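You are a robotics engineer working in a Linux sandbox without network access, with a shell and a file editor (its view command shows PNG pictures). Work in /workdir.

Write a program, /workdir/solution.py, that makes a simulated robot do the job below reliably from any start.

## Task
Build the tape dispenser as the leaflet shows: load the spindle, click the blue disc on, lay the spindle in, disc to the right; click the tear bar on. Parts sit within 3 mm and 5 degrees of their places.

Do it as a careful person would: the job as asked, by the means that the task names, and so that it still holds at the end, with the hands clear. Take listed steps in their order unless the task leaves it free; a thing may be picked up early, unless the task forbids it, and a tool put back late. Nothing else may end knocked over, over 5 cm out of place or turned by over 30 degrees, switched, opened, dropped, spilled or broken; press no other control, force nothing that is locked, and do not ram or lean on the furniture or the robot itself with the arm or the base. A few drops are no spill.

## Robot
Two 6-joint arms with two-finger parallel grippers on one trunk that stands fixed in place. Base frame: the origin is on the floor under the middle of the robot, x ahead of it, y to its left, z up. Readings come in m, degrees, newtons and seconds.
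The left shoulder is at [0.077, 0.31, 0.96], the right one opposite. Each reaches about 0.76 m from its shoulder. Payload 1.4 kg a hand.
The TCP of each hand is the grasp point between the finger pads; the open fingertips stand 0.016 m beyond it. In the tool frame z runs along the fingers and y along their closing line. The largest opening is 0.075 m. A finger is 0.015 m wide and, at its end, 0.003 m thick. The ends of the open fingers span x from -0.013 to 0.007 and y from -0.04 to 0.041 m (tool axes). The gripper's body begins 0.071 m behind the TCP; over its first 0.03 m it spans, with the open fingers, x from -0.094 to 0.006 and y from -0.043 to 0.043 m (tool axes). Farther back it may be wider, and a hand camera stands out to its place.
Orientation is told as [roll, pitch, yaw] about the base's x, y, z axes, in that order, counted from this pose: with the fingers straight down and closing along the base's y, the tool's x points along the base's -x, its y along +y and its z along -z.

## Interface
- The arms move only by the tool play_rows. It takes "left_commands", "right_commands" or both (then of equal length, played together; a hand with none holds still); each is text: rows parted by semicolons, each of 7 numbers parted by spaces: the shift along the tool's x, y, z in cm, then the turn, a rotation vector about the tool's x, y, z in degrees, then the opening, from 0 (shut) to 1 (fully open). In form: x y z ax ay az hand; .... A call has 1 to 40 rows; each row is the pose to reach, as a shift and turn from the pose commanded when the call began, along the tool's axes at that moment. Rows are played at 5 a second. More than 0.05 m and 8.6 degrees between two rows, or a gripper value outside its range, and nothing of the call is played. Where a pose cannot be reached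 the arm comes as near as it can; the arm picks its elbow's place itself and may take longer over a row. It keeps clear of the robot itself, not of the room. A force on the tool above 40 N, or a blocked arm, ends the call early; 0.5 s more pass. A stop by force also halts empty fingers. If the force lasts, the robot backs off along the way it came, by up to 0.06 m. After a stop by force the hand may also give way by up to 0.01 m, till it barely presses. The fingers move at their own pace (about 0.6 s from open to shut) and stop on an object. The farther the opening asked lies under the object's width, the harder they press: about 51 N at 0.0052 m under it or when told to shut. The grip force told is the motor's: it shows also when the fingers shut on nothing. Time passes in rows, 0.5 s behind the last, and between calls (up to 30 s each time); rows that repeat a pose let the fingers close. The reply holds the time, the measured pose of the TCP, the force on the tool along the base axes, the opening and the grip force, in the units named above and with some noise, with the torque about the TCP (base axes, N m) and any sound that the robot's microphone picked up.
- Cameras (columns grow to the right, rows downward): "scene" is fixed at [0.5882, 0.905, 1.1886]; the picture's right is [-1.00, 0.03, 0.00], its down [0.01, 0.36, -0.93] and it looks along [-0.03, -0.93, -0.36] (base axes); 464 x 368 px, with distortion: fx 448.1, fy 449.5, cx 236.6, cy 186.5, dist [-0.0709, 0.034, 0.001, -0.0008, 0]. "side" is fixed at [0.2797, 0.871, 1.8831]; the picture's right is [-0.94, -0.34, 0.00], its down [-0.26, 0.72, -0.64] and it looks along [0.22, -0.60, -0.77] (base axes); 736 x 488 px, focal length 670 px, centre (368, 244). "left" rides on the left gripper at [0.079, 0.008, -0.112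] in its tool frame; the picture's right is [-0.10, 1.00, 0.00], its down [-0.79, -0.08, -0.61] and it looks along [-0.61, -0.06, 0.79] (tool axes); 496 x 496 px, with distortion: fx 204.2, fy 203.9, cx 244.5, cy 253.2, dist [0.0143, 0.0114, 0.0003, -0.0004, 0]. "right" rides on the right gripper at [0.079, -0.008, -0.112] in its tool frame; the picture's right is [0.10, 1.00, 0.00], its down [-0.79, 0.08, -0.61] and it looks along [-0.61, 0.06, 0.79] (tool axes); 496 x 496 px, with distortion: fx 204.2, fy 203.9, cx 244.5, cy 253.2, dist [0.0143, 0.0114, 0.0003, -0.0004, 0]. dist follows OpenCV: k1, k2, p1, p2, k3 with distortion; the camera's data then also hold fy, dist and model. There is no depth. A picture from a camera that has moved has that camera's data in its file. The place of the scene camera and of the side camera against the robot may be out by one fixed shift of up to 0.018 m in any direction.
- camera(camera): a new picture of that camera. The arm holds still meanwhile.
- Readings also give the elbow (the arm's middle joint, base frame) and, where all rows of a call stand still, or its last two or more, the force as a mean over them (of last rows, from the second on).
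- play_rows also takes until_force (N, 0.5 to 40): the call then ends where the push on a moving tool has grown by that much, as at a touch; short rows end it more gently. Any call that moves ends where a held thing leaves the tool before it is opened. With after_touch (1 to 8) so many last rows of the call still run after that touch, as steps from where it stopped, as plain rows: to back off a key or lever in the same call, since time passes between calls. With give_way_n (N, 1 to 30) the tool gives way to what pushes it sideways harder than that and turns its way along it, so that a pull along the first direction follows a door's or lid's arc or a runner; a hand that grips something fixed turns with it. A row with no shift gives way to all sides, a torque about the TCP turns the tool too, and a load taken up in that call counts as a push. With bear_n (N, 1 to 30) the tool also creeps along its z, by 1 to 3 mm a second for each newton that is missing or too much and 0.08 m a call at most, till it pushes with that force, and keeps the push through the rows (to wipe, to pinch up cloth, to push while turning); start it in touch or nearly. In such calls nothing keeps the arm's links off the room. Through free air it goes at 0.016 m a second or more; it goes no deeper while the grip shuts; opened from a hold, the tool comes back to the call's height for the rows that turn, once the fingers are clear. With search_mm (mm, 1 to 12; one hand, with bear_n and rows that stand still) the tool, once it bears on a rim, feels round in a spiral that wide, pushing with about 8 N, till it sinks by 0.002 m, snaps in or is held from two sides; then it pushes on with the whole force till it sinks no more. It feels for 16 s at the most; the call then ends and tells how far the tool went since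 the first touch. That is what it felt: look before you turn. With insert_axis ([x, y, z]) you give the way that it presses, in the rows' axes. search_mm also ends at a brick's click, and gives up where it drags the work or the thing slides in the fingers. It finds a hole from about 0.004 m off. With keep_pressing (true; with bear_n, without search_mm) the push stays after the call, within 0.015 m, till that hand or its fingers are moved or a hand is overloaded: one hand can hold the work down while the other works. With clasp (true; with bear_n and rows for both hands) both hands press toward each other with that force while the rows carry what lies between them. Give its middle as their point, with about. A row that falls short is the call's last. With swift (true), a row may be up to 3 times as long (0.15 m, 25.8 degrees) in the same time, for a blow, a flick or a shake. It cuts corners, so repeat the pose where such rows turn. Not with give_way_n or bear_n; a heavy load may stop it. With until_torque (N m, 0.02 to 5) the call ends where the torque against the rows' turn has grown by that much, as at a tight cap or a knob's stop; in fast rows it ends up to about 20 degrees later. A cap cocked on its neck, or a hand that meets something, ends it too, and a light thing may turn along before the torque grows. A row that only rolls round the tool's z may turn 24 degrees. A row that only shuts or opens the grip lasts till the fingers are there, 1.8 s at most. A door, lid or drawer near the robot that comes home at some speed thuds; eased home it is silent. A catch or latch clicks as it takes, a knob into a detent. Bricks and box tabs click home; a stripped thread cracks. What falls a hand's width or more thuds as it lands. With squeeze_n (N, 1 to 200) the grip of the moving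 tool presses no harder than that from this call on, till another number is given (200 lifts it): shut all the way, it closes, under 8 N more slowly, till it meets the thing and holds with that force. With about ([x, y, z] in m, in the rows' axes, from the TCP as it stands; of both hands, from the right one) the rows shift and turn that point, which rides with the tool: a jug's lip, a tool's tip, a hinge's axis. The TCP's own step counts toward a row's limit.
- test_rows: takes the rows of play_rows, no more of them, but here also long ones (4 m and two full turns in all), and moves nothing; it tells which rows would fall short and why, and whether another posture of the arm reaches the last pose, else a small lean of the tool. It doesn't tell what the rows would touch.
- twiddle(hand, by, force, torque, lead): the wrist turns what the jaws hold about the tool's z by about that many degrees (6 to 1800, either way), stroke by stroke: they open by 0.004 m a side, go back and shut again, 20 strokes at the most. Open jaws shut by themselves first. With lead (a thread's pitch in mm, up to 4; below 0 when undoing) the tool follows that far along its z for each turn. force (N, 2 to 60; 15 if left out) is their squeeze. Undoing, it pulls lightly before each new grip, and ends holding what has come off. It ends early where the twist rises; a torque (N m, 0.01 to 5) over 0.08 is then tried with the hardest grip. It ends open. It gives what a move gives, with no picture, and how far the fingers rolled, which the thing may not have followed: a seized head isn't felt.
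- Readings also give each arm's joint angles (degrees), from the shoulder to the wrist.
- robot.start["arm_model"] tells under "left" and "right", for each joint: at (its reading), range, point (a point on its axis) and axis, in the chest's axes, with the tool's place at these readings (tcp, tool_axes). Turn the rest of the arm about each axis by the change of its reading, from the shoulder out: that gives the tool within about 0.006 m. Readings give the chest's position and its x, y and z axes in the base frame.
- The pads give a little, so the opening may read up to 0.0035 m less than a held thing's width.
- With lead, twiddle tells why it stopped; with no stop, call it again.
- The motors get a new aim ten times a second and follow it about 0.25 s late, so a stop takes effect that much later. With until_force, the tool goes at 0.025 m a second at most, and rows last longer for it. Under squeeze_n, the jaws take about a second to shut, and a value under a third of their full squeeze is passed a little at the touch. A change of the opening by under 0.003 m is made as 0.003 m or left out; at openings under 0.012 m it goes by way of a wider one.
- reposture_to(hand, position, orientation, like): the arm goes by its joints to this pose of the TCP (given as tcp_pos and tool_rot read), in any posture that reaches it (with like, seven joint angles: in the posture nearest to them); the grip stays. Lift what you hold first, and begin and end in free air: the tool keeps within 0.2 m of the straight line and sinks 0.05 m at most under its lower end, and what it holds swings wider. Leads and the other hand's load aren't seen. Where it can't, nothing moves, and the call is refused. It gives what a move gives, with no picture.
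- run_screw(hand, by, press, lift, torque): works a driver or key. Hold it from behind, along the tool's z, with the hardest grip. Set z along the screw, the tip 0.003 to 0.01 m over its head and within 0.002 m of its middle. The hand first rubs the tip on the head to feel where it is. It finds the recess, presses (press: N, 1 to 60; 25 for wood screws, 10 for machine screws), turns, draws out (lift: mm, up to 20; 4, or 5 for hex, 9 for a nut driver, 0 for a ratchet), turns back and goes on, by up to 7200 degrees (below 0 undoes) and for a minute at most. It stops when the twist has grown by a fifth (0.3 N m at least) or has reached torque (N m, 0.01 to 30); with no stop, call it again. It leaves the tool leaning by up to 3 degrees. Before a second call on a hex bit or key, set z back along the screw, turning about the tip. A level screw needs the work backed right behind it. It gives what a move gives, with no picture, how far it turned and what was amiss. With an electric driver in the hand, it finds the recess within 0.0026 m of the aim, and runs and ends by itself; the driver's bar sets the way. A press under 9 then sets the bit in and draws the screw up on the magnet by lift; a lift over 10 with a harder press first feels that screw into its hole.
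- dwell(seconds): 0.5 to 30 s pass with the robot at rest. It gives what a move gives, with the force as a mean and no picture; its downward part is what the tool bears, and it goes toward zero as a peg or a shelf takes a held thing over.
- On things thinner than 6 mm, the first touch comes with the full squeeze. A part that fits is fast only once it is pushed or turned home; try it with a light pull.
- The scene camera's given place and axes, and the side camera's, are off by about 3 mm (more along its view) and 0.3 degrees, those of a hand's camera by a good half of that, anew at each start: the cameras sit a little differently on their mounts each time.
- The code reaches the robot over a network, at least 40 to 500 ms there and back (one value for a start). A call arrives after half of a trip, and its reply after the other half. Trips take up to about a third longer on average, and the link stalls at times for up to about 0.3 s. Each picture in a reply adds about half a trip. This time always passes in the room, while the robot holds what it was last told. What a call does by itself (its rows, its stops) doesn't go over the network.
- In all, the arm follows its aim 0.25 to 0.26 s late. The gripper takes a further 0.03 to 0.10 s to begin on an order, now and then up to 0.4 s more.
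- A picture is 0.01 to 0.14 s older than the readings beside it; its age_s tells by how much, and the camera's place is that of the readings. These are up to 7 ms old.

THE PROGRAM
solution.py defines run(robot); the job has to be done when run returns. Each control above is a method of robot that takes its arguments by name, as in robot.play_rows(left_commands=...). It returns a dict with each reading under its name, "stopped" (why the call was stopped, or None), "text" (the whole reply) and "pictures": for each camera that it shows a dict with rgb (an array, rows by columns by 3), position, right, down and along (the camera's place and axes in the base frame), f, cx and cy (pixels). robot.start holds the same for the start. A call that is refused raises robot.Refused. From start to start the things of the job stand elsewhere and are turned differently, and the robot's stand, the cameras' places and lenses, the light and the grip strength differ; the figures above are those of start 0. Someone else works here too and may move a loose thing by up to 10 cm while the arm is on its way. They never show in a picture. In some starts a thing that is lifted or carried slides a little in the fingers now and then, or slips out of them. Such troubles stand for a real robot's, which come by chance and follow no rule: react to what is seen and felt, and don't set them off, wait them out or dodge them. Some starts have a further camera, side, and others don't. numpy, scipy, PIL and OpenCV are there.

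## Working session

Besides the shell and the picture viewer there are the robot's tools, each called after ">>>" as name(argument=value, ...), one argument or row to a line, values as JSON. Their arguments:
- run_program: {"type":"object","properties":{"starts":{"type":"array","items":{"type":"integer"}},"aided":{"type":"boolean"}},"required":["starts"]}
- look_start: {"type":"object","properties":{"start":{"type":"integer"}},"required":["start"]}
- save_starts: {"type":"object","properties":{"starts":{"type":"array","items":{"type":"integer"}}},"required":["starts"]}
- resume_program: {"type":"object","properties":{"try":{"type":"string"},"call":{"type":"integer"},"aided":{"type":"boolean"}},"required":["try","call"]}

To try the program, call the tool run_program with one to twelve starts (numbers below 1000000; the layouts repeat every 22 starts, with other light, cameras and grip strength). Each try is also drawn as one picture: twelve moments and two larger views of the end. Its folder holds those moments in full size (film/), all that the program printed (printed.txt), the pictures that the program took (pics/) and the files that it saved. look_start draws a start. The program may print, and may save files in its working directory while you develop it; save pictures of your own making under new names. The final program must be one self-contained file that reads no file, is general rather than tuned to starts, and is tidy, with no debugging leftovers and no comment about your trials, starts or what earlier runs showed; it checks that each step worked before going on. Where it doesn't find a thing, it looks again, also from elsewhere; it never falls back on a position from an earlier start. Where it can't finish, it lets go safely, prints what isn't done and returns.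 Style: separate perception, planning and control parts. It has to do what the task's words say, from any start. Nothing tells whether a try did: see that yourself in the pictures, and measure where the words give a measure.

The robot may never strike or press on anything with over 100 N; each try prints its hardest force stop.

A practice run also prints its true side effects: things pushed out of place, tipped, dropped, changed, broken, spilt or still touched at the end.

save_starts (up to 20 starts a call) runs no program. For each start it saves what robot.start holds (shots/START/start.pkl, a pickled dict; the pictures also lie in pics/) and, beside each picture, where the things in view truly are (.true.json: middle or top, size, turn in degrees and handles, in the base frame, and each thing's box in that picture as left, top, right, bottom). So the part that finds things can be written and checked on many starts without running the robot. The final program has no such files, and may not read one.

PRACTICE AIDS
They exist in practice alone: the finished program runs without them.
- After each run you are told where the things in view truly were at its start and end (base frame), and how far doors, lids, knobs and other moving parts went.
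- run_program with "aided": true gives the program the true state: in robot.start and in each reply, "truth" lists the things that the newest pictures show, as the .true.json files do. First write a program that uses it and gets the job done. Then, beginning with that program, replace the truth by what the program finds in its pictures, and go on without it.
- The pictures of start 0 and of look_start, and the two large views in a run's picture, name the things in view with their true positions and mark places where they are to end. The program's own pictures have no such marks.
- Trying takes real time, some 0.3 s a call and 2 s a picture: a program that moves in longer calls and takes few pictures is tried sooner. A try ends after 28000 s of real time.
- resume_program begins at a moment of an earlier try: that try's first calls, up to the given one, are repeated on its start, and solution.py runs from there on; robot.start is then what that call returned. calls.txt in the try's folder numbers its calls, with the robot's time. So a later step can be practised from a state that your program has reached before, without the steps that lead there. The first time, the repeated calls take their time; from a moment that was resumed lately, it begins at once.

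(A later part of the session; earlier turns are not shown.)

>>> run_program(
  starts=[0,1],
  aided=true,
)

```text
start 0: the program ran to its end; ended at 831 s after 572 calls; force stops 1, the hardest at 45 N; side effects: td side1 is still touched; picture: runs/026_start0/film.png
truly, at the start (base frame, m): dispenser base middle [0.514, -0.053, 0.798], turned -92.0 degrees; side plate middle [0.535, -0.192, 0.804], turned -90.0 degrees; side plate middle [0.535, -0.248, 0.804], turned -90.0 degrees; tape spindle middle [0.441, 0.104, 0.827], turned 88.0 degrees; red tape roll middle [0.433, 0.326, 0.773], turned -178.0 degrees; yellow tape roll middle [0.575, 0.317, 0.774], turned -59.0 degrees; spacer ring middle [0.565, 0.15, 0.771], turned -90.0 degrees; blue end disc middle [0.445, -0.22, 0.773], turned -90.0 degrees; tear bar middle [0.37, -0.22, 0.765], turned -90.0 degrees; tape roll board middle [0.5, 0.21, 0.772], turned -90.0 degrees; side plate board middle [0.465, -0.22, 0.762], turned -90.0 degrees
truly, at the end (base frame, m): dispenser base middle [0.514, -0.053, 0.798], turned -92.0 degrees; side plate middle [0.535, -0.192, 0.804], turned -90.0 degrees; side plate middle [0.388, -0.126, 1.008], turned -80.0 degrees; tape spindle middle [0.44, 0.15, 0.827], turned 90.0 degrees; red tape roll middle [0.433, 0.326, 0.773], turned -178.0 degrees; yellow tape roll middle [0.574, 0.317, 0.774], turned -59.0 degrees; spacer ring middle [0.565, 0.15, 0.771], turned -90.0 degrees; blue end disc middle [0.445, -0.22, 0.773], turned -90.0 degrees; tear bar middle [0.37, -0.22, 0.765], turned -90.0 degrees; side plate board middle [0.465, -0.22, 0.762], turned -90.0 degrees; tape roll board middle [0.5, 0.21, 0.772], turned -90.0 degrees
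Setback: the second plate doesn't go in
Setback: the second plate doesn't go in
Setback: the second plate doesn't go in
Setback: the second plate doesn't go in
Setback: the base has moved
Setback: the base has moved
Setback: the right arm stopped: stopped in row 4 (right hand): the force on the tool passed its limit at 45 N (the readings are from after the stop); the commanded pose is now the measured one
Setback: the second plate doesn't go in
Setback: found no way to take the second plate
Setback: found no way to take the second plate
Setback: found no way to take the second plate
Setback: found no way to take the second plate
Setback: found no place to put the second plate down
Setback: found no place to put the second plate down
Not done: stand a side plate in the left slot; stand a side plate in the right slot; put the red roll on the spindle; put the spacer on the spindle; put the yellow roll on the spindle; click the blue disc on; lay the spindle in, disc to the right; click the tear bar on

start 1: the program ran to its end; ended at 1487 s after 613 calls; force stops 6, the hardest at 44 N; side effects: none; picture: runs/026_start1/film.png
truly, at the start (base frame, m): dispenser base middle [0.532, 0.041, 0.798], turned 86.0 degrees; side plate middle [0.485, -0.142, 0.804], turned -90.0 degrees; side plate middle [0.485, -0.198, 0.804], turned -90.0 degrees; tape spindle middle [0.327, 0.158, 0.827], turned -8.0 degrees; red tape roll middle [0.301, 0.324, 0.768], turned 173.0 degrees; yellow tape roll middle [0.471, 0.353, 0.774], turned -166.0 degrees; spacer ring middle [0.498, 0.199, 0.771], turned -94.0 degrees; blue end disc middle [0.395, -0.17, 0.773], turned -90.0 degrees; tear bar middle [0.302, -0.148, 0.765], turned -118.0 degrees; tape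 roll board middle [0.437, 0.263, 0.772], turned -94.0 degrees; side plate board middle [0.415, -0.17, 0.762], turned -90.0 degrees
truly, at the end (base frame, m): dispenser base middle [0.533, 0.041, 0.798], turned 85.0 degrees; side plate middle [0.502, 0.093, 0.809], turned -95.0 degrees; side plate middle [0.494, -0.005, 0.808], turned -94.0 degrees; tape spindle middle [0.498, 0.046, 0.838], turned -4.0 degrees; red tape roll middle [0.496, 0.029, 0.837], turned 176.0 degrees; yellow tape roll middle [0.499, 0.063, 0.837], turned 175.0 degrees; spacer ring middle [0.497, 0.046, 0.837], turned -4.0 degrees; blue end disc middle [0.501, 0.082, 0.838], turned -5.0 degrees; tear bar middle [0.583, 0.045, 0.787], turned -95.0 degrees; tape roll board middle [0.437, 0.263, 0.772], turned -94.0 degrees
Setback: out of the left arm's reach
Setback: out of the left arm's reach
Setback: the left arm stopped: stopped in row 3 (left hand): the force on the tool passed its limit at 40 N (the readings are from after the stop); the commanded pose is now the measured one
Setback: the left arm stopped: stopped in row 8 (left hand): the force on the tool passed its limit at 40 N (the readings are from after the stop); the commanded pose is now the measured one
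Setback: out of the left arm's reach
Setback: the left arm stopped: stopped in row 3 (left hand): the force on the tool passed its limit at 40 N (the readings are from after the stop); the commanded pose is now the measured one
Setback: the left arm stopped: stopped in row 4 (left hand): the force on the tool passed its limit at 40 N (the readings are from after the stop); the commanded pose is now the measured one
Setback: out of the left arm's reach
Setback: the left arm stopped: stopped in row 3 (left hand): the force on the tool passed its limit at 44 N (the readings are from after the stop); the commanded pose is now the measured one
Setback: row 1 steps farther than a row can; nothing moved
Setback: row 1 steps farther than a row can; nothing moved
Setback: can't see the tear bar
Setback: can't see the tear bar
Setback: can't see the tear bar
Setback: can't see the tear bar
Setback: can't see the tear bar
Setback: can't see the tear bar
Setback: can't see the tear bar
Setback: can't see the tear bar
Setback: can't see the tear bar
Not done: click the tear bar on
```

```bash
cd /workdir; cat > dev/sum.sh <<'E'
#!/bin/bash
for R in /workdir/runs/$1*; do echo "== $R"; grep -v '^Setback' $R/printed.txt | tail -8; grep -E 'CHECKPOINT|PLAN|SETBACK|INSPECT|  ! |END|REFUSED' $R/dev.txt | sed -e 's/CHECKPOINT /#/; s/STEP //; s/ sd \[.*//; s/INSPECT /I /; s/  */ /g' | awk '/^#/{printf "\n"} {printf "%s | ", $0}' | cut -c1-330; echo; done
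E
chmod +x dev/sum.sh; dev/sum.sh 026
```

```text
== /workdir/runs/026_start0
Not done: stand a side plate in the left slot; stand a side plate in the right slot; put the red roll on the spindle; put the spacer on the spindle; put the yellow roll on the spindle; click the blue disc on; lay the spindle in, disc to the right; click the tear bar on

#14 socket #0 t=44s | PLAN spindle left cost 0.1 pitch 10 w 12  | I not snapped spindle roll board off [-0.9 0. 1.7 -0.2 -0. 0. ] | 
#47 left slot #0 t=123s | PLAN second plate right cost 1.0 pitch 30 w 8  | SETBACK the second plate doesn't go in | 
#137 left slot #1 t=334s | PLAN second plate right cost 5.3 pitch 24 w 8 via base [ 35. -48.5 12. ] | SETBACK the second plate doesn't go in | 
#214 left slot #2 t=506s | PLAN second plate right cost 5.3 pitch 22 w 8 via base [ 35. -48.5 12. ] | SETBACK the second plate doesn't go in | 
#302 left slot #3 t=703s | PLAN second plate right cost 5.3 pitch 22 w 8 via base [ 35. -48.5 12. ] | SETBACK the second plate doesn't go in | 
#374 left slot #4 t=869s | PLAN second plate right cost 5.3 pitch 22 w 8 via base [ 35. -48.5 12. ] | SETBACK the base has moved | 
#377 left slot #5 t=878s | PLAN second plate right cost 5.3 pitch 22 w 8 via base [ 35. -48.5 12. ] | SETBACK the base has moved | 
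#380 left slot #6 t=886s | PLAN second plate right cost 5.3 pitch 22 w 8 via base [ 35. -48.5 12. ] |  ! 381 {'stopped': 'stopped in row 4 (right hand): the force on the tool passed its limit at 45 N (the readings are from after the stop); the commanded pose is now the measured one', 'stops so far': '1, the hardest at 45 N', 'st
#382 left slot #7 t=893s | PLAN second plate right cost 5.3 pitch 22 w 8 via base [ 35. -48.5 12. ] |  ! 383 {'stops so far': '1, the hardest at 45 N'} |  ! 384 {'stops so far': '1, the hardest at 45 N'} |  ! 386 {'stops so far': '1, the hardest at 45 N'} |  ! 387 {'stops so far': '1, the hardest at 45 N'} |  ! 389 {'stops so fa
#518 left slot #8 t=1215s | PLAN second plate None cost inf None  |  ! 519 {'stops so far': '1, the hardest at 45 N'} |  ! 520 {'stops so far': '1, the hardest at 45 N'} |  ! 522 {'stops so far': '1, the hardest at 45 N'} |  ! 523 {'stops so far': '1, the hardest at 45 N'} |  ! 525 {'stops so far': '1, the hardest at 45 N'} |  !
#531 left slot #9 t=1276s | PLAN second plate None cost inf None  |  ! 532 {'stops so far': '1, the hardest at 45 N'} |  ! 533 {'stops so far': '1, the hardest at 45 N'} |  ! 535 {'stops so far': '1, the hardest at 45 N'} |  ! 536 {'stops so far': '1, the hardest at 45 N'} |  ! 538 {'stops so far': '1, the hardest at 45 N'} |  !
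#544 left slot #10 t=1339s | PLAN second plate None cost inf None  |  ! 545 {'stops so far': '1, the hardest at 45 N'} |  ! 546 {'stops so far': '1, the hardest at 45 N'} |  ! 548 {'stops so far': '1, the hardest at 45 N'} |  ! 549 {'stops so far': '1, the hardest at 45 N'} |  ! 551 {'stops so far': '1, the hardest at 45 N'} |  
#557 left slot #11 t=1396s | PLAN second plate None cost inf None  |  ! 558 {'stops so far': '1, the hardest at 45 N'} |  ! 559 {'stops so far': '1, the hardest at 45 N'} |  ! 561 {'stops so far': '1, the hardest at 45 N'} |  ! 562 {'stops so far': '1, the hardest at 45 N'} |  ! 564 {'stops so far': '1, the hardest at 45 N'} |  

== /workdir/runs/026_start1
Not done: click the tear bar on

#14 socket #0 t=47s | PLAN spindle left cost 0.1 pitch 10 w 12  | I not snapped spindle roll board off [-0.8 -0. 11.7 -0. -0.2 0. ] | 
#57 left slot #0 t=173s | PLAN second plate right cost 1.0 pitch 30 w 8  | I second plate off [ 0. 0.2 0.1 0.1 -0.4 0.4] | 
#92 right slot #0 t=285s | PLAN first plate right cost 2.9 pitch 50 w 8  | I first plate off [-0.1 0.1 -0.1 0.3 -0.3 -0. ] | 
#122 red roll #0 t=384s | PLAN red roll left cost 4.5 pitch 0 w 10  | I red roll off [-0.2 -0.1 -0.2 -0.9 -0.2 -0. ] | 
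#146 spacer #0 t=458s | PLAN spacer left cost 2.9 pitch 0 w 8  | I spacer off [-0.2 -0.6 1.6 -1.8 -0.7 -0. ] | 
#166 yellow roll #0 t=524s | PLAN yellow roll left cost 4.5 pitch 10 w 10  | I yellow roll off [ 0.2 0.5 0.1 -0.2 0. -0. ] | 
#187 boss #0 t=593s | PLAN disc left cost 4.1 pitch 30 w 42  |  ! 215 {'heard': 'snap'} | I disc off [ 0.3 0.2 -0.8 -0.3 -0.4 0. ] | 
#219 notches #0 t=717s | PLAN tear bar right cost 12.4 pitch 0 w 18 via table [300. 40. 0.] | I not snapped tear bar table off [ 0.1 0.6 0.6 -1.9 1. 0.1] | 
#244 notches #1 t=798s | PLAN tear bar left cost 6.5 pitch 40 w 70  | SETBACK out of the left arm's reach | 
#267 notches #2 t=885s | PLAN tear bar left cost 0.3 pitch 40 w 70  | SETBACK out of the left arm's reach | 
#270 notches #3 t=895s | PLAN tear bar left cost 2.0 pitch 40 w 70  |  ! 271 {'stopped': 'stopped in row 3 (left hand): the force on the tool passed its limit at 40 N (the readings are from after the stop); the commanded pose is now the measured one', 'stops so far': '1, the hardest at 40 N', 'stopped in row 3 (left hand)': 'the
#272 notches #4 t=900s | PLAN tear bar left cost 2.0 pitch 40 w 70  |  ! 273 {'stopped': 'stopped (left hand): the force on the tool passed its limit at 40 N (the readings are from after the stop); the commanded pose is now the measured one', 'stops so far': '2, the hardest at 40 N', 'stopped (left hand)': 'the force on the tool
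#275 notches #5 t=913s | PLAN tear bar left cost 2.0 pitch 40 w 70  |  ! 276 {'stops so far': '3, the hardest at 40 N'} |  ! 277 {'stops so far': '3, the hardest at 40 N'} | SETBACK out of the left arm's reach |  ! 279 {'stops so far': '3, the hardest at 40 N'} | 
#279 notches #6 t=926s | PLAN tear bar left cost 1.8 pitch 40 w 70  |  ! 280 {'stopped': 'stopped in row 3 (left hand): the force on the tool passed its limit at 40 N (the readings are from after the stop); the commanded pose is now the measured one', 'stops so far': '4, the hardest at 40 N', 'stopped in row 3 (left hand)': 'the
#281 notches #7 t=932s | PLAN tear bar left cost 1.8 pitch 40 w 70  |  ! 282 {'stops so far': '4, the hardest at 40 N'} |  ! 283 {'stopped': 'stopped in row 4 (left hand): the force on the tool passed its limit at 40 N (the readings are from after the stop); the commanded pose is now the measured one', 'stops so far': '5, the ha
#284 notches #8 t=941s | PLAN tear bar left cost 1.8 pitch 40 w 70  |  ! 285 {'stops so far': '5, the hardest at 40 N'} |  ! 286 {'stops so far': '5, the hardest at 40 N'} |  ! 288 {'stops so far': '5, the hardest at 40 N'} |  ! 289 {'stops so far': '5, the hardest at 40 N'} | SETBACK out of the left arm's reach |  ! 291 {'stops
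#291 notches #9 t=968s | PLAN tear bar left cost 1.1 pitch 40 w 70  |  ! 292 {'stops so far': '5, the hardest at 40 N'} |  ! 294 {'stops so far': '5, the hardest at 40 N'} |  ! 295 {'stops so far': '5, the hardest at 40 N'} |  ! 297 {'stops so far': '5, the hardest at 40 N'} |  ! 298 {'stops so far': '5, the hardest at 40 N'} | 
#310 notches #10 t=1045s | PLAN spindle left cost 4.8 pitch 30 w 12  |  ! 311 {'stops so far': '5, the hardest at 40 N'} |  ! 313 {'stops so far': '5, the hardest at 40 N'} |  ! 315 {'stops so far': '5, the hardest at 40 N'} |  ! 316 {'stops so far': '5, the hardest at 40 N'} |  ! 317 {'stops so far': '5, the hardest at 40 N'} |
#352 ridge #0 t=1231s |  ! 353 {'stops so far': '5, the hardest at 40 N'} |  ! 355 {'stops so far': '5, the hardest at 40 N'} |  ! 356 {'stops so far': '5, the hardest at 40 N'} |  ! 357 {'stops so far': '5, the hardest at 40 N'} |  ! 358 {'stops so far': '5, the hardest at 40 N'} |  ! 359 {'stops so far': '5, the hardest at 40 
#370 ridge #1 t=1301s |  ! 371 {'stops so far': '6, the hardest at 44 N'} |  ! 372 {'stops so far': '6, the hardest at 44 N'} |  ! 373 {'stops so far': '6, the hardest at 44 N'} |  ! 375 {'stops so far': '6, the hardest at 44 N'} |  ! 376 {'stops so far': '6, the hardest at 44 N'} |  ! 377 {'stops so far': '6, the hardest at 44 
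#384 ridge #2 t=1340s |  ! 385 {'stops so far': '6, the hardest at 44 N'} |  ! 387 {'stops so far': '6, the hardest at 44 N'} |  ! 388 {'stops so far': '6, the hardest at 44 N'} |  ! 389 {'stops so far': '6, the hardest at 44 N'} |  ! 390 {'stops so far': '6, the hardest at 44 N'} |  ! 391 {'stops so far': '6, the hardest at 44 
#396 ridge #3 t=1372s | PLAN tear bar None cost inf None  |  ! 397 {'stops so far': '6, the hardest at 44 N'} |  ! 398 {'stops so far': '6, the hardest at 44 N'} |  ! 400 {'stops so far': '6, the hardest at 44 N'} |  ! 401 {'stops so far': '6, the hardest at 44 N'} |  ! 403 {'stops so far': '6, the hardest at 44 N'} |  ! 404 {'s
#420 ridge #4 t=1452s |  ! 421 {'stops so far': '6, the hardest at 44 N'} |  ! 422 {'stops so far': '6, the hardest at 44 N'} |  ! 424 {'stops so far': '6, the hardest at 44 N'} |  ! 425 {'stops so far': '6, the hardest at 44 N'} |  ! 427 {'stops so far': '6, the hardest at 44 N'} |  ! 428 {'stops so far': '6, the hardest at 44 
#444 ridge #5 t=1527s |  ! 445 {'stops so far': '6, the hardest at 44 N'} |  ! 446 {'stops so far': '6, the hardest at 44 N'} |  ! 448 {'stops so far': '6, the hardest at 44 N'} |  ! 449 {'stops so far': '6, the hardest at 44 N'} |  ! 451 {'stops so far': '6, the hardest at 44 N'} |  ! 452 {'stops so far': '6, the hardest at 44 
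#468 ridge #6 t=1609s |  ! 469 {'stops so far': '6, the hardest at 44 N'} |  ! 470 {'stops so far': '6, the hardest at 44 N'} |  ! 472 {'stops so far': '6, the hardest at 44 N'} |  ! 473 {'stops so far': '6, the hardest at 44 N'} |  ! 475 {'stops so far': '6, the hardest at 44 N'} |  ! 476 {'stops so far': '6, the hardest at 44 
#492 ridge #7 t=1690s |  ! 493 {'stops so far': '6, the hardest at 44 N'} |  ! 494 {'stops so far': '6, the hardest at 44 N'} |  ! 496 {'stops so far': '6, the hardest at 44 N'} |  ! 497 {'stops so far': '6, the hardest at 44 N'} |  ! 499 {'stops so far': '6, the hardest at 44 N'} |  ! 500 {'stops so far': '6, the hardest at 44 
#516 ridge #8 t=1772s |  ! 517 {'stops so far': '6, the hardest at 44 N'} |  ! 518 {'stops so far': '6, the hardest at 44 N'} |  ! 520 {'stops so far': '6, the hardest at 44 N'} |  ! 521 {'stops so far': '6, the hardest at 44 N'} |  ! 523 {'stops so far': '6, the hardest at 44 N'} |  ! 524 {'stops so far': '6, the hardest at 44 
#540 ridge #9 t=1854s |  ! 541 {'stops so far': '6, the hardest at 44 N'} |  ! 542 {'stops so far': '6, the hardest at 44 N'} |  ! 544 {'stops so far': '6, the hardest at 44 N'} |  ! 545 {'stops so far': '6, the hardest at 44 N'} |  ! 547 {'stops so far': '6, the hardest at 44 N'} |  ! 548 {'stops so far': '6, the hardest at 44 
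#564 ridge #10 t=1936s |  ! 565 {'stops so far': '6, the hardest at 44 N'} |  ! 566 {'stops so far': '6, the hardest at 44 N'} |  ! 568 {'stops so far': '6, the hardest at 44 N'} |  ! 569 {'stops so far': '6, the hardest at 44 N'} |  ! 571 {'stops so far': '6, the hardest at 44 N'} |  ! 572 {'stops so far': '6, the hardest at 44
#588 ridge #11 t=2016s |  ! 589 {'stops so far': '6, the hardest at 44 N'} |  ! 590 {'stops so far': '6, the hardest at 44 N'} |  ! 592 {'stops so far': '6, the hardest at 44 N'} |  ! 593 {'stops so far': '6, the hardest at 44 N'} |  ! 595 {'stops so far': '6, the hardest at 44 N'} |  ! 596 {'stops so far': '6, the hardest at 44
```

```bash
cd /workdir; wc -l src/*.py dev/*; ls runs | tail -8
```

```text
   155 src/a_geometry.py
   269 src/b_models.py
   195 src/c_filter.py
   260 src/d_vision.py
   246 src/e_finder.py
   294 src/f_planning.py
   221 src/g_arm.py
   175 src/h_hands.py
   150 src/i_job.py
     2 dev/build.sh
    37 dev/dl.py
    26 dev/e1.py
    12 dev/e2.py
    11 dev/e3.py
     5 dev/e4.py
    13 dev/e5.py
    18 dev/e6.py
     7 dev/e7.py
     5 dev/ed.py
    42 dev/fing.py
     4 dev/full.py
   157 dev/harness.py
    17 dev/k1.py
     6 dev/k2.py
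     2 dev/last.sh
     5 dev/mk.py
    26 dev/p1.py
    14 dev/p2.py
    15 dev/p3.py
    18 dev/rec.py
    12 dev/show.py
     2 dev/sum.sh
    25 dev/survey.py
    15 dev/t1.py
    15 dev/t10.py
    10 dev/t11.py
    13 dev/t12.py
    18 dev/t13.py
    13 dev/t14.py
    20 dev/t15.py
    14 dev/t16.py
    12 dev/t2.py
    14 dev/t3.py
    13 dev/t4.py
     3 dev/t5.py
    17 dev/t6.py
     8 dev/t7.py
     8 dev/t8.py
     9 dev/t9.py
  2648 total
020_start3
021_start3
022_start3
023_start3
024_start3
025_start3
026_start0
026_start1
```

```bash
cd /workdir; cat src/a_geometry.py src/b_models.py
```

```text
"""Builds the tape dispenser with two arms and their hand cameras.

Geometry    poses, solid shapes, the parts, the hand and the arm
Perception  one filter over all parts and the arms' errors, fed by edges in the pictures
Planning    grips, resting places and collision-free paths
Control     arm moves, picking, fitting, and the job's steps with their checks
"""
from collections import Counter, namedtuple
from contextlib import contextmanager, suppress
from functools import lru_cache
from itertools import product

import cv2
import numpy as np
from scipy.spatial import ConvexHull, KDTree
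from scipy.spatial.transform import Rotation

# ======================================================================================
# Geometry
# ======================================================================================

MM = 1e-3
DEG = np.pi / 180
X, Y, Z = np.eye(3)
SIDES = ("left", "right")
SIGN = {"left": 1, "right": -1}
DOWN = np.diag([-1.0, 1.0, -1.0])


def unit(v):
    return v / np.linalg.norm(v, axis=-1, keepdims=True)


def rotation(vector):
    return Rotation.from_rotvec(np.reshape(vector, (-1, 3))).as_matrix().reshape(np.shape(vector) + (3,))


def pose(R=np.eye(3), p=(0, 0, 0)):
    """A 4 x 4 pose, or a stack of them."""
    R, p = np.asarray(R, float), np.asarray(p, float)
    T = np.zeros(np.broadcast_shapes(R.shape[:-2], p.shape[:-1]) + (4, 4))
    T[..., :3, :3], T[..., :3, 3], T[..., 3, 3] = R, p, 1
    return T


def shift(x=0.0, y=0.0, z=0.0):
    return pose(p=np.stack(np.broadcast_arrays(x, y, z), -1))


def turn(axis, degrees):
    return pose(rotation(np.multiply.outer(np.asarray(degrees) * DEG, axis)))


def inverse(T):
    R = np.swapaxes(T[..., :3, :3], -1, -2)
    return pose(R, -(R @ T[..., :3, 3:])[..., 0])


def apply(T, points):
    if np.ndim(points) == 1:
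        return T[..., :3, :3] @ points + T[..., :3, 3]
    return points @ np.swapaxes(T[..., :3, :3], -1, -2) + T[..., None, :3, 3]


def twist_of(T):
    """The shift and the rotation vector of a pose."""
    return np.concatenate([T[..., :3, 3], Rotation.from_matrix(T[..., :3, :3]).as_rotvec()], -1)


def pose_of(twist):
    return pose(rotation(twist[..., 3:]), twist[..., :3])


def adjoint(T):
    """Carries a small twist from the frame T into the frame that T is given in."""
    R = T[:3, :3]
    return np.block([[R, np.cross(T[:3, 3], R.T).T], [np.zeros((3, 3)), R]])


def angle_between(a, b):
    return np.arccos(np.clip(np.sum(unit(a) * unit(b), -1), -1, 1)) / DEG


def differ(a, b, metres, degrees):
    gap = twist_of(inverse(a) @ b)
    return np.linalg.norm(gap[:3]) > metres or np.linalg.norm(gap[3:]) > degrees * DEG


def frame(first, second, axes):
    """The rotation whose two named axes point along the first direction and as near the second as can be."""
    a, b = axes
    R = np.zeros(np.broadcast_shapes(np.shape(first), np.shape(second)) + (3,))
    R[..., a] = unit(first)
    R[..., b] = unit(second - np.sum(second * R[..., a], -1, keepdims=True) * R[..., a])
    R[..., 3 - a - b] = np.cross(R[..., (4 - a - b) % 3], R[..., (5 - a - b) % 3])
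    return R


def tool_pose(position, roll_pitch_yaw):
    return pose(Rotation.from_euler("xyz", roll_pitch_yaw, degrees=True).as_matrix() @ DOWN, position)


class Kinematics:
    """One arm: base turn, shoulder, elbow, wrist pitch, wrist yaw and roll."""

    UPPER, FORE, FORE_OFFSET, WRIST, SHOULDER = 0.264, 0.245, 0.06, 0.074, 0.02
    TOOL = np.array([0.044, 0, 0.1663])
    LINKS = np.array([[0, 0, 0], [SHOULDER, 0, 0], [0, 0, UPPER], [-FORE_OFFSET, 0, FORE], [0, 0, WRIST], [0, 0, 0]])
    AXES = np.array([Z, Y, Y, Y, -X, Z])
    LIMITS = np.array([[-140, 140], [-88, 118], [2, 175], [-88, 88], [-88, 88], [-118, 118]]) * DEG

    def __init__(self, start, side):
        points = start["arm_model"][side]["point"]
        self.root = np.array([*points[0][:2], points[1][2]]) + start["chest position"]

    def chain(self, q):
        """The tool's pose, and each joint's point and axis, for one set of angles or a stack."""
        q = np.asarray(q)
        R = np.broadcast_to(np.eye(3), q.shape[:-1] + (3, 3))
        p, points, axes = self.root, [], []
        for j, (link, axis) in enumerate(zip(self.LINKS, self.AXES)):
            p = p + R @ link
            points.append(p)
            axes.append(R @ axis)
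            R = R @ rotation(np.multiply.outer(q[..., j], axis))
        return pose(R, p + R @ self.TOOL), np.stack(points, -2), np.stack(axes, -2)

    def forward(self, q):
        return self.chain(q)[0]

    def jacobian(self, q, point):
        """How a point that rides with the tool shifts, and how the tool turns, with each joint."""
        _, points, axes = self.chain(q)
        return np.r_[np.cross(axes, point - points).T, axes.T]

    def solve(self, T):
        """The angles for a pose or a stack. Out of reach, the elbow comes out beyond straight."""
        wrist = T[..., :3, 3] - T[..., :3, :3] @ self.TOOL - self.root
        base = np.arctan2(wrist[..., 1], wrist[..., 0])
        R = rotation(np.multiply.outer(-base, Z)) @ T[..., :3, :3]
        yaw = np.arcsin(np.clip(R[..., 1, 2], -1, 1))
        pitch = np.arctan2(R[..., 0, 2], R[..., 2, 2]) % (2 * np.pi)
        roll = np.arctan2(R[..., 1, 0], R[..., 1, 1])
        out = np.hypot(wrist[..., 0], wrist[..., 1]) - self.SHOULDER - self.WRIST * np.sin(pitch)
        up = wrist[..., 2] - self.WRIST * np.cos(pitch)
        fore, crook = np.hypot(self.FORE, self.FORE_OFFSET), np.arctan2(self.FORE_OFFSET, self.FORE)
        bend = np.arccos(np.clip((out**2 + up**2 - self.UPPER**2 - fore**2) / (2 * self.UPPER * fore), -1, 1))
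        shoulder = np.arctan2(out, up) - np.arctan2(fore * np.sin(bend), self.UPPER + fore * np.cos(bend))
        return np.stack([base, shoulder, bend + crook, pitch - shoulder - bend - crook, yaw, roll], -1)

    def margin(self, q):
        """Degrees left to the nearest joint limit or to a stretched elbow."""
        limits = self.LIMITS.copy()
        limits[2, 0] = 30 * DEG
        return np.minimum(q - limits[:, 0], limits[:, 1] - q).min(-1) / DEG


CLOTH, WOOD, GREEN, BLUE, RED, YELLOW, CREAM, BLACK, GREY, STEEL, HAND = range(11)
FAR = 9.0


class Polytope:
    def __init__(self, corners):
        self.corners = np.array(corners, float) * MM
        planes = np.unique(np.round(ConvexHull(self.corners).equations, 7), axis=0)
        self.normals, self.offsets = planes[:, :3], -planes[:, 3:]

    def span(self, eye, rays):
        """Where each ray enters and leaves."""
        slope = self.normals @ rays.T + 1e-12
        reach = (self.offsets - self.normals @ eye[:, None]) / slope
        return np.where(slope < 0, reach, -FAR).max(0), np.where(slope > 0, reach, FAR).min(0)

    def distance(self, points):
        return (self.normals @ points.T - self.offsets).max(0)


class Cylinder:
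    def __init__(self, diameter, low, high, at):
        self.at, self.radius, self.low, self.high = np.array(at) * MM, diameter / 2 * MM, low * MM, high * MM
        self.corners = np.array([[*(self.at - self.radius), self.low], [*(self.at + self.radius), self.high]])

    def span(self, eye, rays):
        offset = eye[:2] - self.at
        a, b = rays[:, 0] ** 2 + rays[:, 1] ** 2 + 1e-12, rays[:, :2] @ offset
        square = b * b - a * (offset @ offset - self.radius**2)
        half = np.sqrt(np.maximum(square, 0))
        caps = (np.array([[self.low], [self.high]]) - eye[2]) / (rays[:, 2] + 1e-12)
        enter = np.where(square > 0, np.maximum((-b - half) / a, caps.min(0)), FAR)
        return enter, np.minimum((-b + half) / a, caps.max(0))

    def distance(self, points):
        outward = np.hypot(*(points[:, :2] - self.at).T) - self.radius
        return np.maximum(outward, np.maximum(self.low - points[:, 2], points[:, 2] - self.high))


class Shape:
    """Coloured solids with holes, built from sizes in mm. A piece without colour is a hole in the last solid."""

    def __init__(self):
        self.solids, self.lines, self.circles, self.walls = [], [], [], []
        self.low, self.high = np.full(3, FAR), np.full(3, -FAR)

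    def add(self, piece, colour):
        if colour is None:
            self.solids[-1][2].append(piece)
        else:
            self.solids.append((piece, colour, []))
            self.low, self.high = np.minimum(self.low, piece.corners.min(0)), np.maximum(self.high, piece.corners.max(0))
        return self

    def prism(self, outline, low, high, colour=None, axis=2, edges=True):
        bottom, top = (np.insert(np.array(outline, float), axis, level, 1) for level in (low, high))
        if edges:
            ends = np.r_[np.roll(bottom, 1, 0), np.roll(top, 1, 0), top]
            self.lines += list(np.stack([np.r_[bottom, top, bottom], ends], 1) * MM)
        return self.add(Polytope(np.r_[bottom, top]), colour)

    def box(self, x, y, length, width, low, high, colour=None, edges=True):
        outline = [(x + i * length / 2, y + j * width / 2) for i, j in ((-1, -1), (1, -1), (1, 1), (-1, 1))]
        return self.prism(outline, low, high, colour, edges=edges)

    def cylinder(self, diameter, low, high, colour=None, at=(0, 0), rims=(True, True)):
        piece = Cylinder(diameter, low, high, at)
        self.circles += [(*piece.at, z, piece.radius) for z, rim in zip((piece.low, piece.high), rims) if rim]
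        if colour is not None and rims[0]:
            self.walls.append(piece)
        return self.add(piece, colour)

    @property
    def middle(self):
        return (self.low + self.high) / 2

    @property
    def radius(self):
        return np.linalg.norm(self.high - self.low) / 2

    def cast(self, eye, rays):
        """The range and the colour at which each ray first meets the shape."""
        ranges, colours = np.full(len(rays), FAR), np.full(len(rays), CLOTH)
        for piece, colour, holes in self.solids:
            enter, leave = piece.span(eye, rays)
            for hole in holes:
                first, last = hole.span(eye, rays)
                enter = np.where((first <= enter + 1e-6) & (last > enter), last, enter)
            hit = (enter < leave - 1e-6) & (enter > 0) & (enter < ranges)
            ranges[hit], colours[hit] = enter[hit], colour
        return ranges, colours

    def distance(self, points):
        """A lower bound of each point's distance from the shape; negative inside."""
        nearest = np.full(len(points), FAR)
        for piece, _, holes in self.solids:
            gap = piece.distance(points)
            for hole in holes:
                gap = np.maximum(gap, -hole.distance(points))
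            nearest = np.minimum(nearest, gap)
        return nearest

    def edges(self, spacing, eye=None):
        """Points along the edges with their directions; given an eye, also along the outlines of round walls."""
        lines = list(self.lines)
        for wall in self.walls if eye is not None else ():
            toward = eye[:2] - wall.at
            spread = np.arccos(min(1, wall.radius / np.linalg.norm(toward)))
            for angle in np.arctan2(toward[1], toward[0]) + np.array([-spread, spread]):
                foot = wall.at + wall.radius * np.array([np.cos(angle), np.sin(angle)])
                lines.append(np.array([(*foot, wall.low), (*foot, wall.high)]))
        points, directions = [np.zeros((0, 3))], [np.zeros((0, 3))]
        for start, end in lines:
            count = round(np.linalg.norm(end - start) / spacing)
            points.append(start + np.outer((np.arange(count) + 0.5) / max(count, 1), end - start))
            directions.append(np.tile(end - start, (count, 1)))
        for *centre, radius in self.circles:
            angle = np.linspace(0, 2 * np.pi, round(2 * np.pi * radius / spacing), endpoint=False)
            points.append(centre + radius * np.c_[np.cos(angle), np.sin(angle), 0 * angle])
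            directions.append(np.c_[-np.sin(angle), np.cos(angle), 0 * angle])
        return np.concatenate(points), unit(np.concatenate(directions))


class Kind:
    """A sort of thing: its shape, the turns that leave it the same, and the ways in which it can lie."""

    def __init__(self, shape, colours, symmetry, tilts=((X, 0),)):
        self.shape, self.colours, self.symmetry = shape, np.atleast_1d(colours), symmetry
        self.round = len(symmetry) > 2
        self.outline = shape.edges(6 * MM)[0]
        self.rests = [turn(axis, degrees) for axis, degrees in tilts]
        for rest in self.rests:
            rest[2, 3] = -apply(rest, self.outline)[:, 2].min()
            rest[:2, 3] = -(rest[:3, :3] @ shape.middle)[:2]


# The base's x runs from its post to its back, so the dispenser's right is -y.
SLOT_X, SLOT_Y, SLOT_FLOOR, BASE_TOP = 35, 48.5, 12, 30
POST_X, POST_TOP, RIDGE_TOP = -88, 88, 97
BOARD_TOP, HOLDER_X, HOLDER_Y, HOLDER_TOP = 8, 70, 28, 24
SOCKET, SOCKET_TOP, KEY_DEPTH = (-60, -60), 43.7, 9
PLATE_TOP, NOTCH_FLOOR = 93, 70
KEY_FOOT, FLANGE_TOP, DRUM_TOP, BOSS_TOP, SPINDLE_TOP, PIN = 26, 40, 100, 114, 139, 12
BAR_TOP, BLADE_TOP = 15, 19.5


def base_shape():
    shape = Shape().box(0, 0, 210, 132, 2, BASE_TOP, GREEN)
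    for side in (-1, 1):
        shape.box(SLOT_X, side * SLOT_Y, 57.4, 8.8, SLOT_FLOOR, BASE_TOP)
    shape.box(POST_X, 0, 22, 70, BASE_TOP, POST_TOP, GREEN).box(POST_X, 0, 5.6, 57.4, POST_TOP, RIDGE_TOP, GREEN)
    return shape.box(POST_X - 11.1, 0, 0.2, 60, 45, 75.5, STEEL)


def plate_board_shape():
    shape = Shape().box(0, 0, 240, 150, 1.5, BOARD_TOP, WOOD).box(HOLDER_X, 0, 70, 100, BOARD_TOP, HOLDER_TOP, WOOD)
    for side in (-1, 1):
        shape.box(-20 + side * 24.2, 0, 5, 92, BOARD_TOP, 16, WOOD)
    return shape


def roll_board_shape():
    shape = Shape().box(0, 0, 250, 240, 1.5, BOARD_TOP, WOOD).box(*SOCKET, 49.4, 49.4, BOARD_TOP, SOCKET_TOP, WOOD)
    shape.box(*SOCKET, 25.3, 25.3, SOCKET_TOP - KEY_DEPTH, SOCKET_TOP)
    shape.cylinder(13.5, BOARD_TOP, SOCKET_TOP - KEY_DEPTH, at=SOCKET)
    for x, y in ((-60, 60), (65, 60), (65, -60)):
        for side in (-1, 1):
            shape.box(x + side * 24.2, y, 5, 100, BOARD_TOP, 16, WOOD)
    return shape


def plate_shape():
    def mirrored(half):
        return half + [(-x, z) for x, z in half[::-1]]

    shape = Shape().prism(mirrored([(27, 0), (28, 1), (28, 38), (20.3, PLATE_TOP)]), -4, 4, GREY, axis=1)
    shape.prism(mirrored([(10.5, PLATE_TOP), (6.5, PLATE_TOP - 7)]), -4, 4, axis=1)
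    return shape.prism(mirrored([(6.5, PLATE_TOP - 7), (6.5, NOTCH_FLOOR + 3), (3.2, NOTCH_FLOOR)]), -4, 4, axis=1)


def spindle_shape():
    shape = Shape().cylinder(PIN, 0, KEY_FOOT, STEEL).cylinder(28, KEY_FOOT, 35.5, CREAM, rims=(False, False))
    shape.cylinder(90, 35.5, 38.4, CREAM).cylinder(73.8, 38.4, 39.6, CREAM, rims=(False, False))
    shape.cylinder(73.8, 39.6, 96, CREAM, rims=(True, False)).cylinder(69.9, 96, DRUM_TOP - 0.2, CREAM, rims=(False, True))
    return shape.cylinder(17.4, DRUM_TOP - 0.2, 112.6, CREAM).cylinder(PIN - 0.3, 112.6, SPINDLE_TOP, STEEL)


def roll_shape(colour):
    shape = Shape().cylinder(97, -12, 12, colour).cylinder(80.5, -12, 12)
    return shape.cylinder(80.5, -12, 12, WOOD, rims=(False, False)).cylinder(76, -12, 12)


def disc_shape():
    shape = Shape().cylinder(90, 0, 4, BLUE).cylinder(19, 0, 4, rims=(False, False))
    return shape.cylinder(42, 4, 14, BLUE).cylinder(19, 0, 14)


def bar_shape():
    shape = Shape().box(0, 0, 18, 70, 0, BAR_TOP, BLACK).box(0, 0, 6.6, 58.4, 0, RIDGE_TOP - POST_TOP)
    return shape.box(0, 0, 1.2, 64, BAR_TOP, BLADE_TOP, STEEL, edges=False)


ONCE, TWICE, ROUND = turn(Z, [0]), turn(Z, [0, 180]), turn(Z, np.arange(0, 360, 15))
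RING = np.r_[ROUND, turn(X, 180) @ ROUND]
PLATE = Kind(plate_shape(), GREY, TWICE, ((X, 0), (X, 90)))
KINDS = {
    "base": Kind(base_shape(), GREEN, ONCE),
    "spindle": Kind(spindle_shape(), CREAM, ROUND, ((X, 0), (X, 99))),
    "red roll": Kind(roll_shape(RED), RED, RING, ((X, 0), (X, 90))),
    "yellow roll": Kind(roll_shape(YELLOW), YELLOW, RING, ((X, 0), (X, 90))),
    "disc": Kind(disc_shape(), BLUE, ROUND, ((X, 0), (X, 180))),
    "roll board": Kind(roll_board_shape(), WOOD, ONCE),
    "plate board": Kind(plate_board_shape(), WOOD, ONCE),
    "first plate": PLATE,
    "second plate": PLATE,
    "spacer": Kind(Shape().cylinder(92, -5, 5, BLACK).cylinder(76, -5, 5), BLACK, RING),
    "tear bar": Kind(bar_shape(), BLACK, TWICE, ((Y, 0), (Y, 90))),
}
FIXTURES, PLATES = ("base", "plate board", "roll board"), ("first plate", "second plate")

# A finger from its tip up, in mm along the tool's z: how thick it is, and the x of its far edge.
FULL_OPENING, FINGER_TIP, FINGER_FRONT = 0.075, 16, 8
FINGER_BACK = np.array([(16, 3), (-10, 6), (-17, 8), (-54, 24)])
FINGER_EDGE = np.array([(16, -6), (2, -13), (-21, -29), (-48, -50), (-63, -62)])
# The two lines that bound an open finger in its own camera's picture (x, y beyond the gripping face, z).
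FINGER_OUTLINE = (
    [(10.35, 19.74, -52), (10.1, 15.94, -42), (9.86, 12.01, -32), (9.66, 8.92, -24), (9.49, 6.12, -17),
     (9.31, 4.65, -10), (9.01, 2.85, 2), (8.86, 1.96, 8), (8.72, 0.46, 14)],
    [(-5.5, 0.09, 15), (-8.5, -0.33, 9), (-12, -0.93, 2), (-19.4, -0.85, -8), (-29, -0.49, -21), (-50, 0.21, -48)],
)


def finger_profile(table, z):
    return np.interp(-z, -table[:, 0], table[:, 1])


def hand_shape(opening, side):
    """What the hand hides from the cameras, a little enlarged."""
    shape, half = Shape(), opening / 2 / MM
    section = [(9, 6, 18), (-9, 6, 18), (9, 27, -52), (-58, 27, -52), (9, 27, -76), (-72, 27, -76)]
    for k in (-1, 1):
        shape.add(Polytope([(x, k * (half + y), z) for x, back, z in section for y in (-2, back)]), HAND)
    shape.box(-15, SIGN[side] * (half - 17), 48, 42, -78, -62, HAND, edges=False)
    return shape.box(-44, 0, 106, 90, -92, -73, HAND, edges=False).box(-44, 0, 64, 64, -200, -92, HAND, edges=False)


def finger_outline():
    """The open fingers' outline, each line drawn so that its normal points away from the finger."""
    shape = Shape()
    for k in (-1, 1):
        for line in FINGER_OUTLINE:
            path = ((np.array(line) + 37.45 * Y) * (1, k, 1))[::-k] * MM
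            shape.lines += list(np.stack([path[:-1], path[1:]], 1))
    return shape


@lru_cache
def hand_spheres(opening):
    """The hand as spheres (x, y, z, radius) for clearance checks."""
    half, spheres = opening / 2 / MM, []
    for z in (16, 12, 8, 4, 0, -5, -11, -18, -26, -35, -45, -55, -65):
        far, slack = finger_profile(FINGER_EDGE, z), max(0, -z / 20)
        for x in np.linspace(far, FINGER_FRONT, 2 + int((FINGER_FRONT - far) / (5 - z / 6))):
            spheres += [(x, k * (half + y), z, slack) for k in (-1, 1) for y in (0, finger_profile(FINGER_BACK, z))]
    spheres += [(x, y, -78, 13) for x in np.linspace(-84, -4, 6) for y in np.linspace(-36, 36, 5)]
    spheres += [(-44, 0, z, 38) for z in (-115, -140, -166)] + [(84, 0, -120, 26), (45, 0, -125, 24), (10, 0, -120, 24)]
    return np.array(spheres) * MM
```

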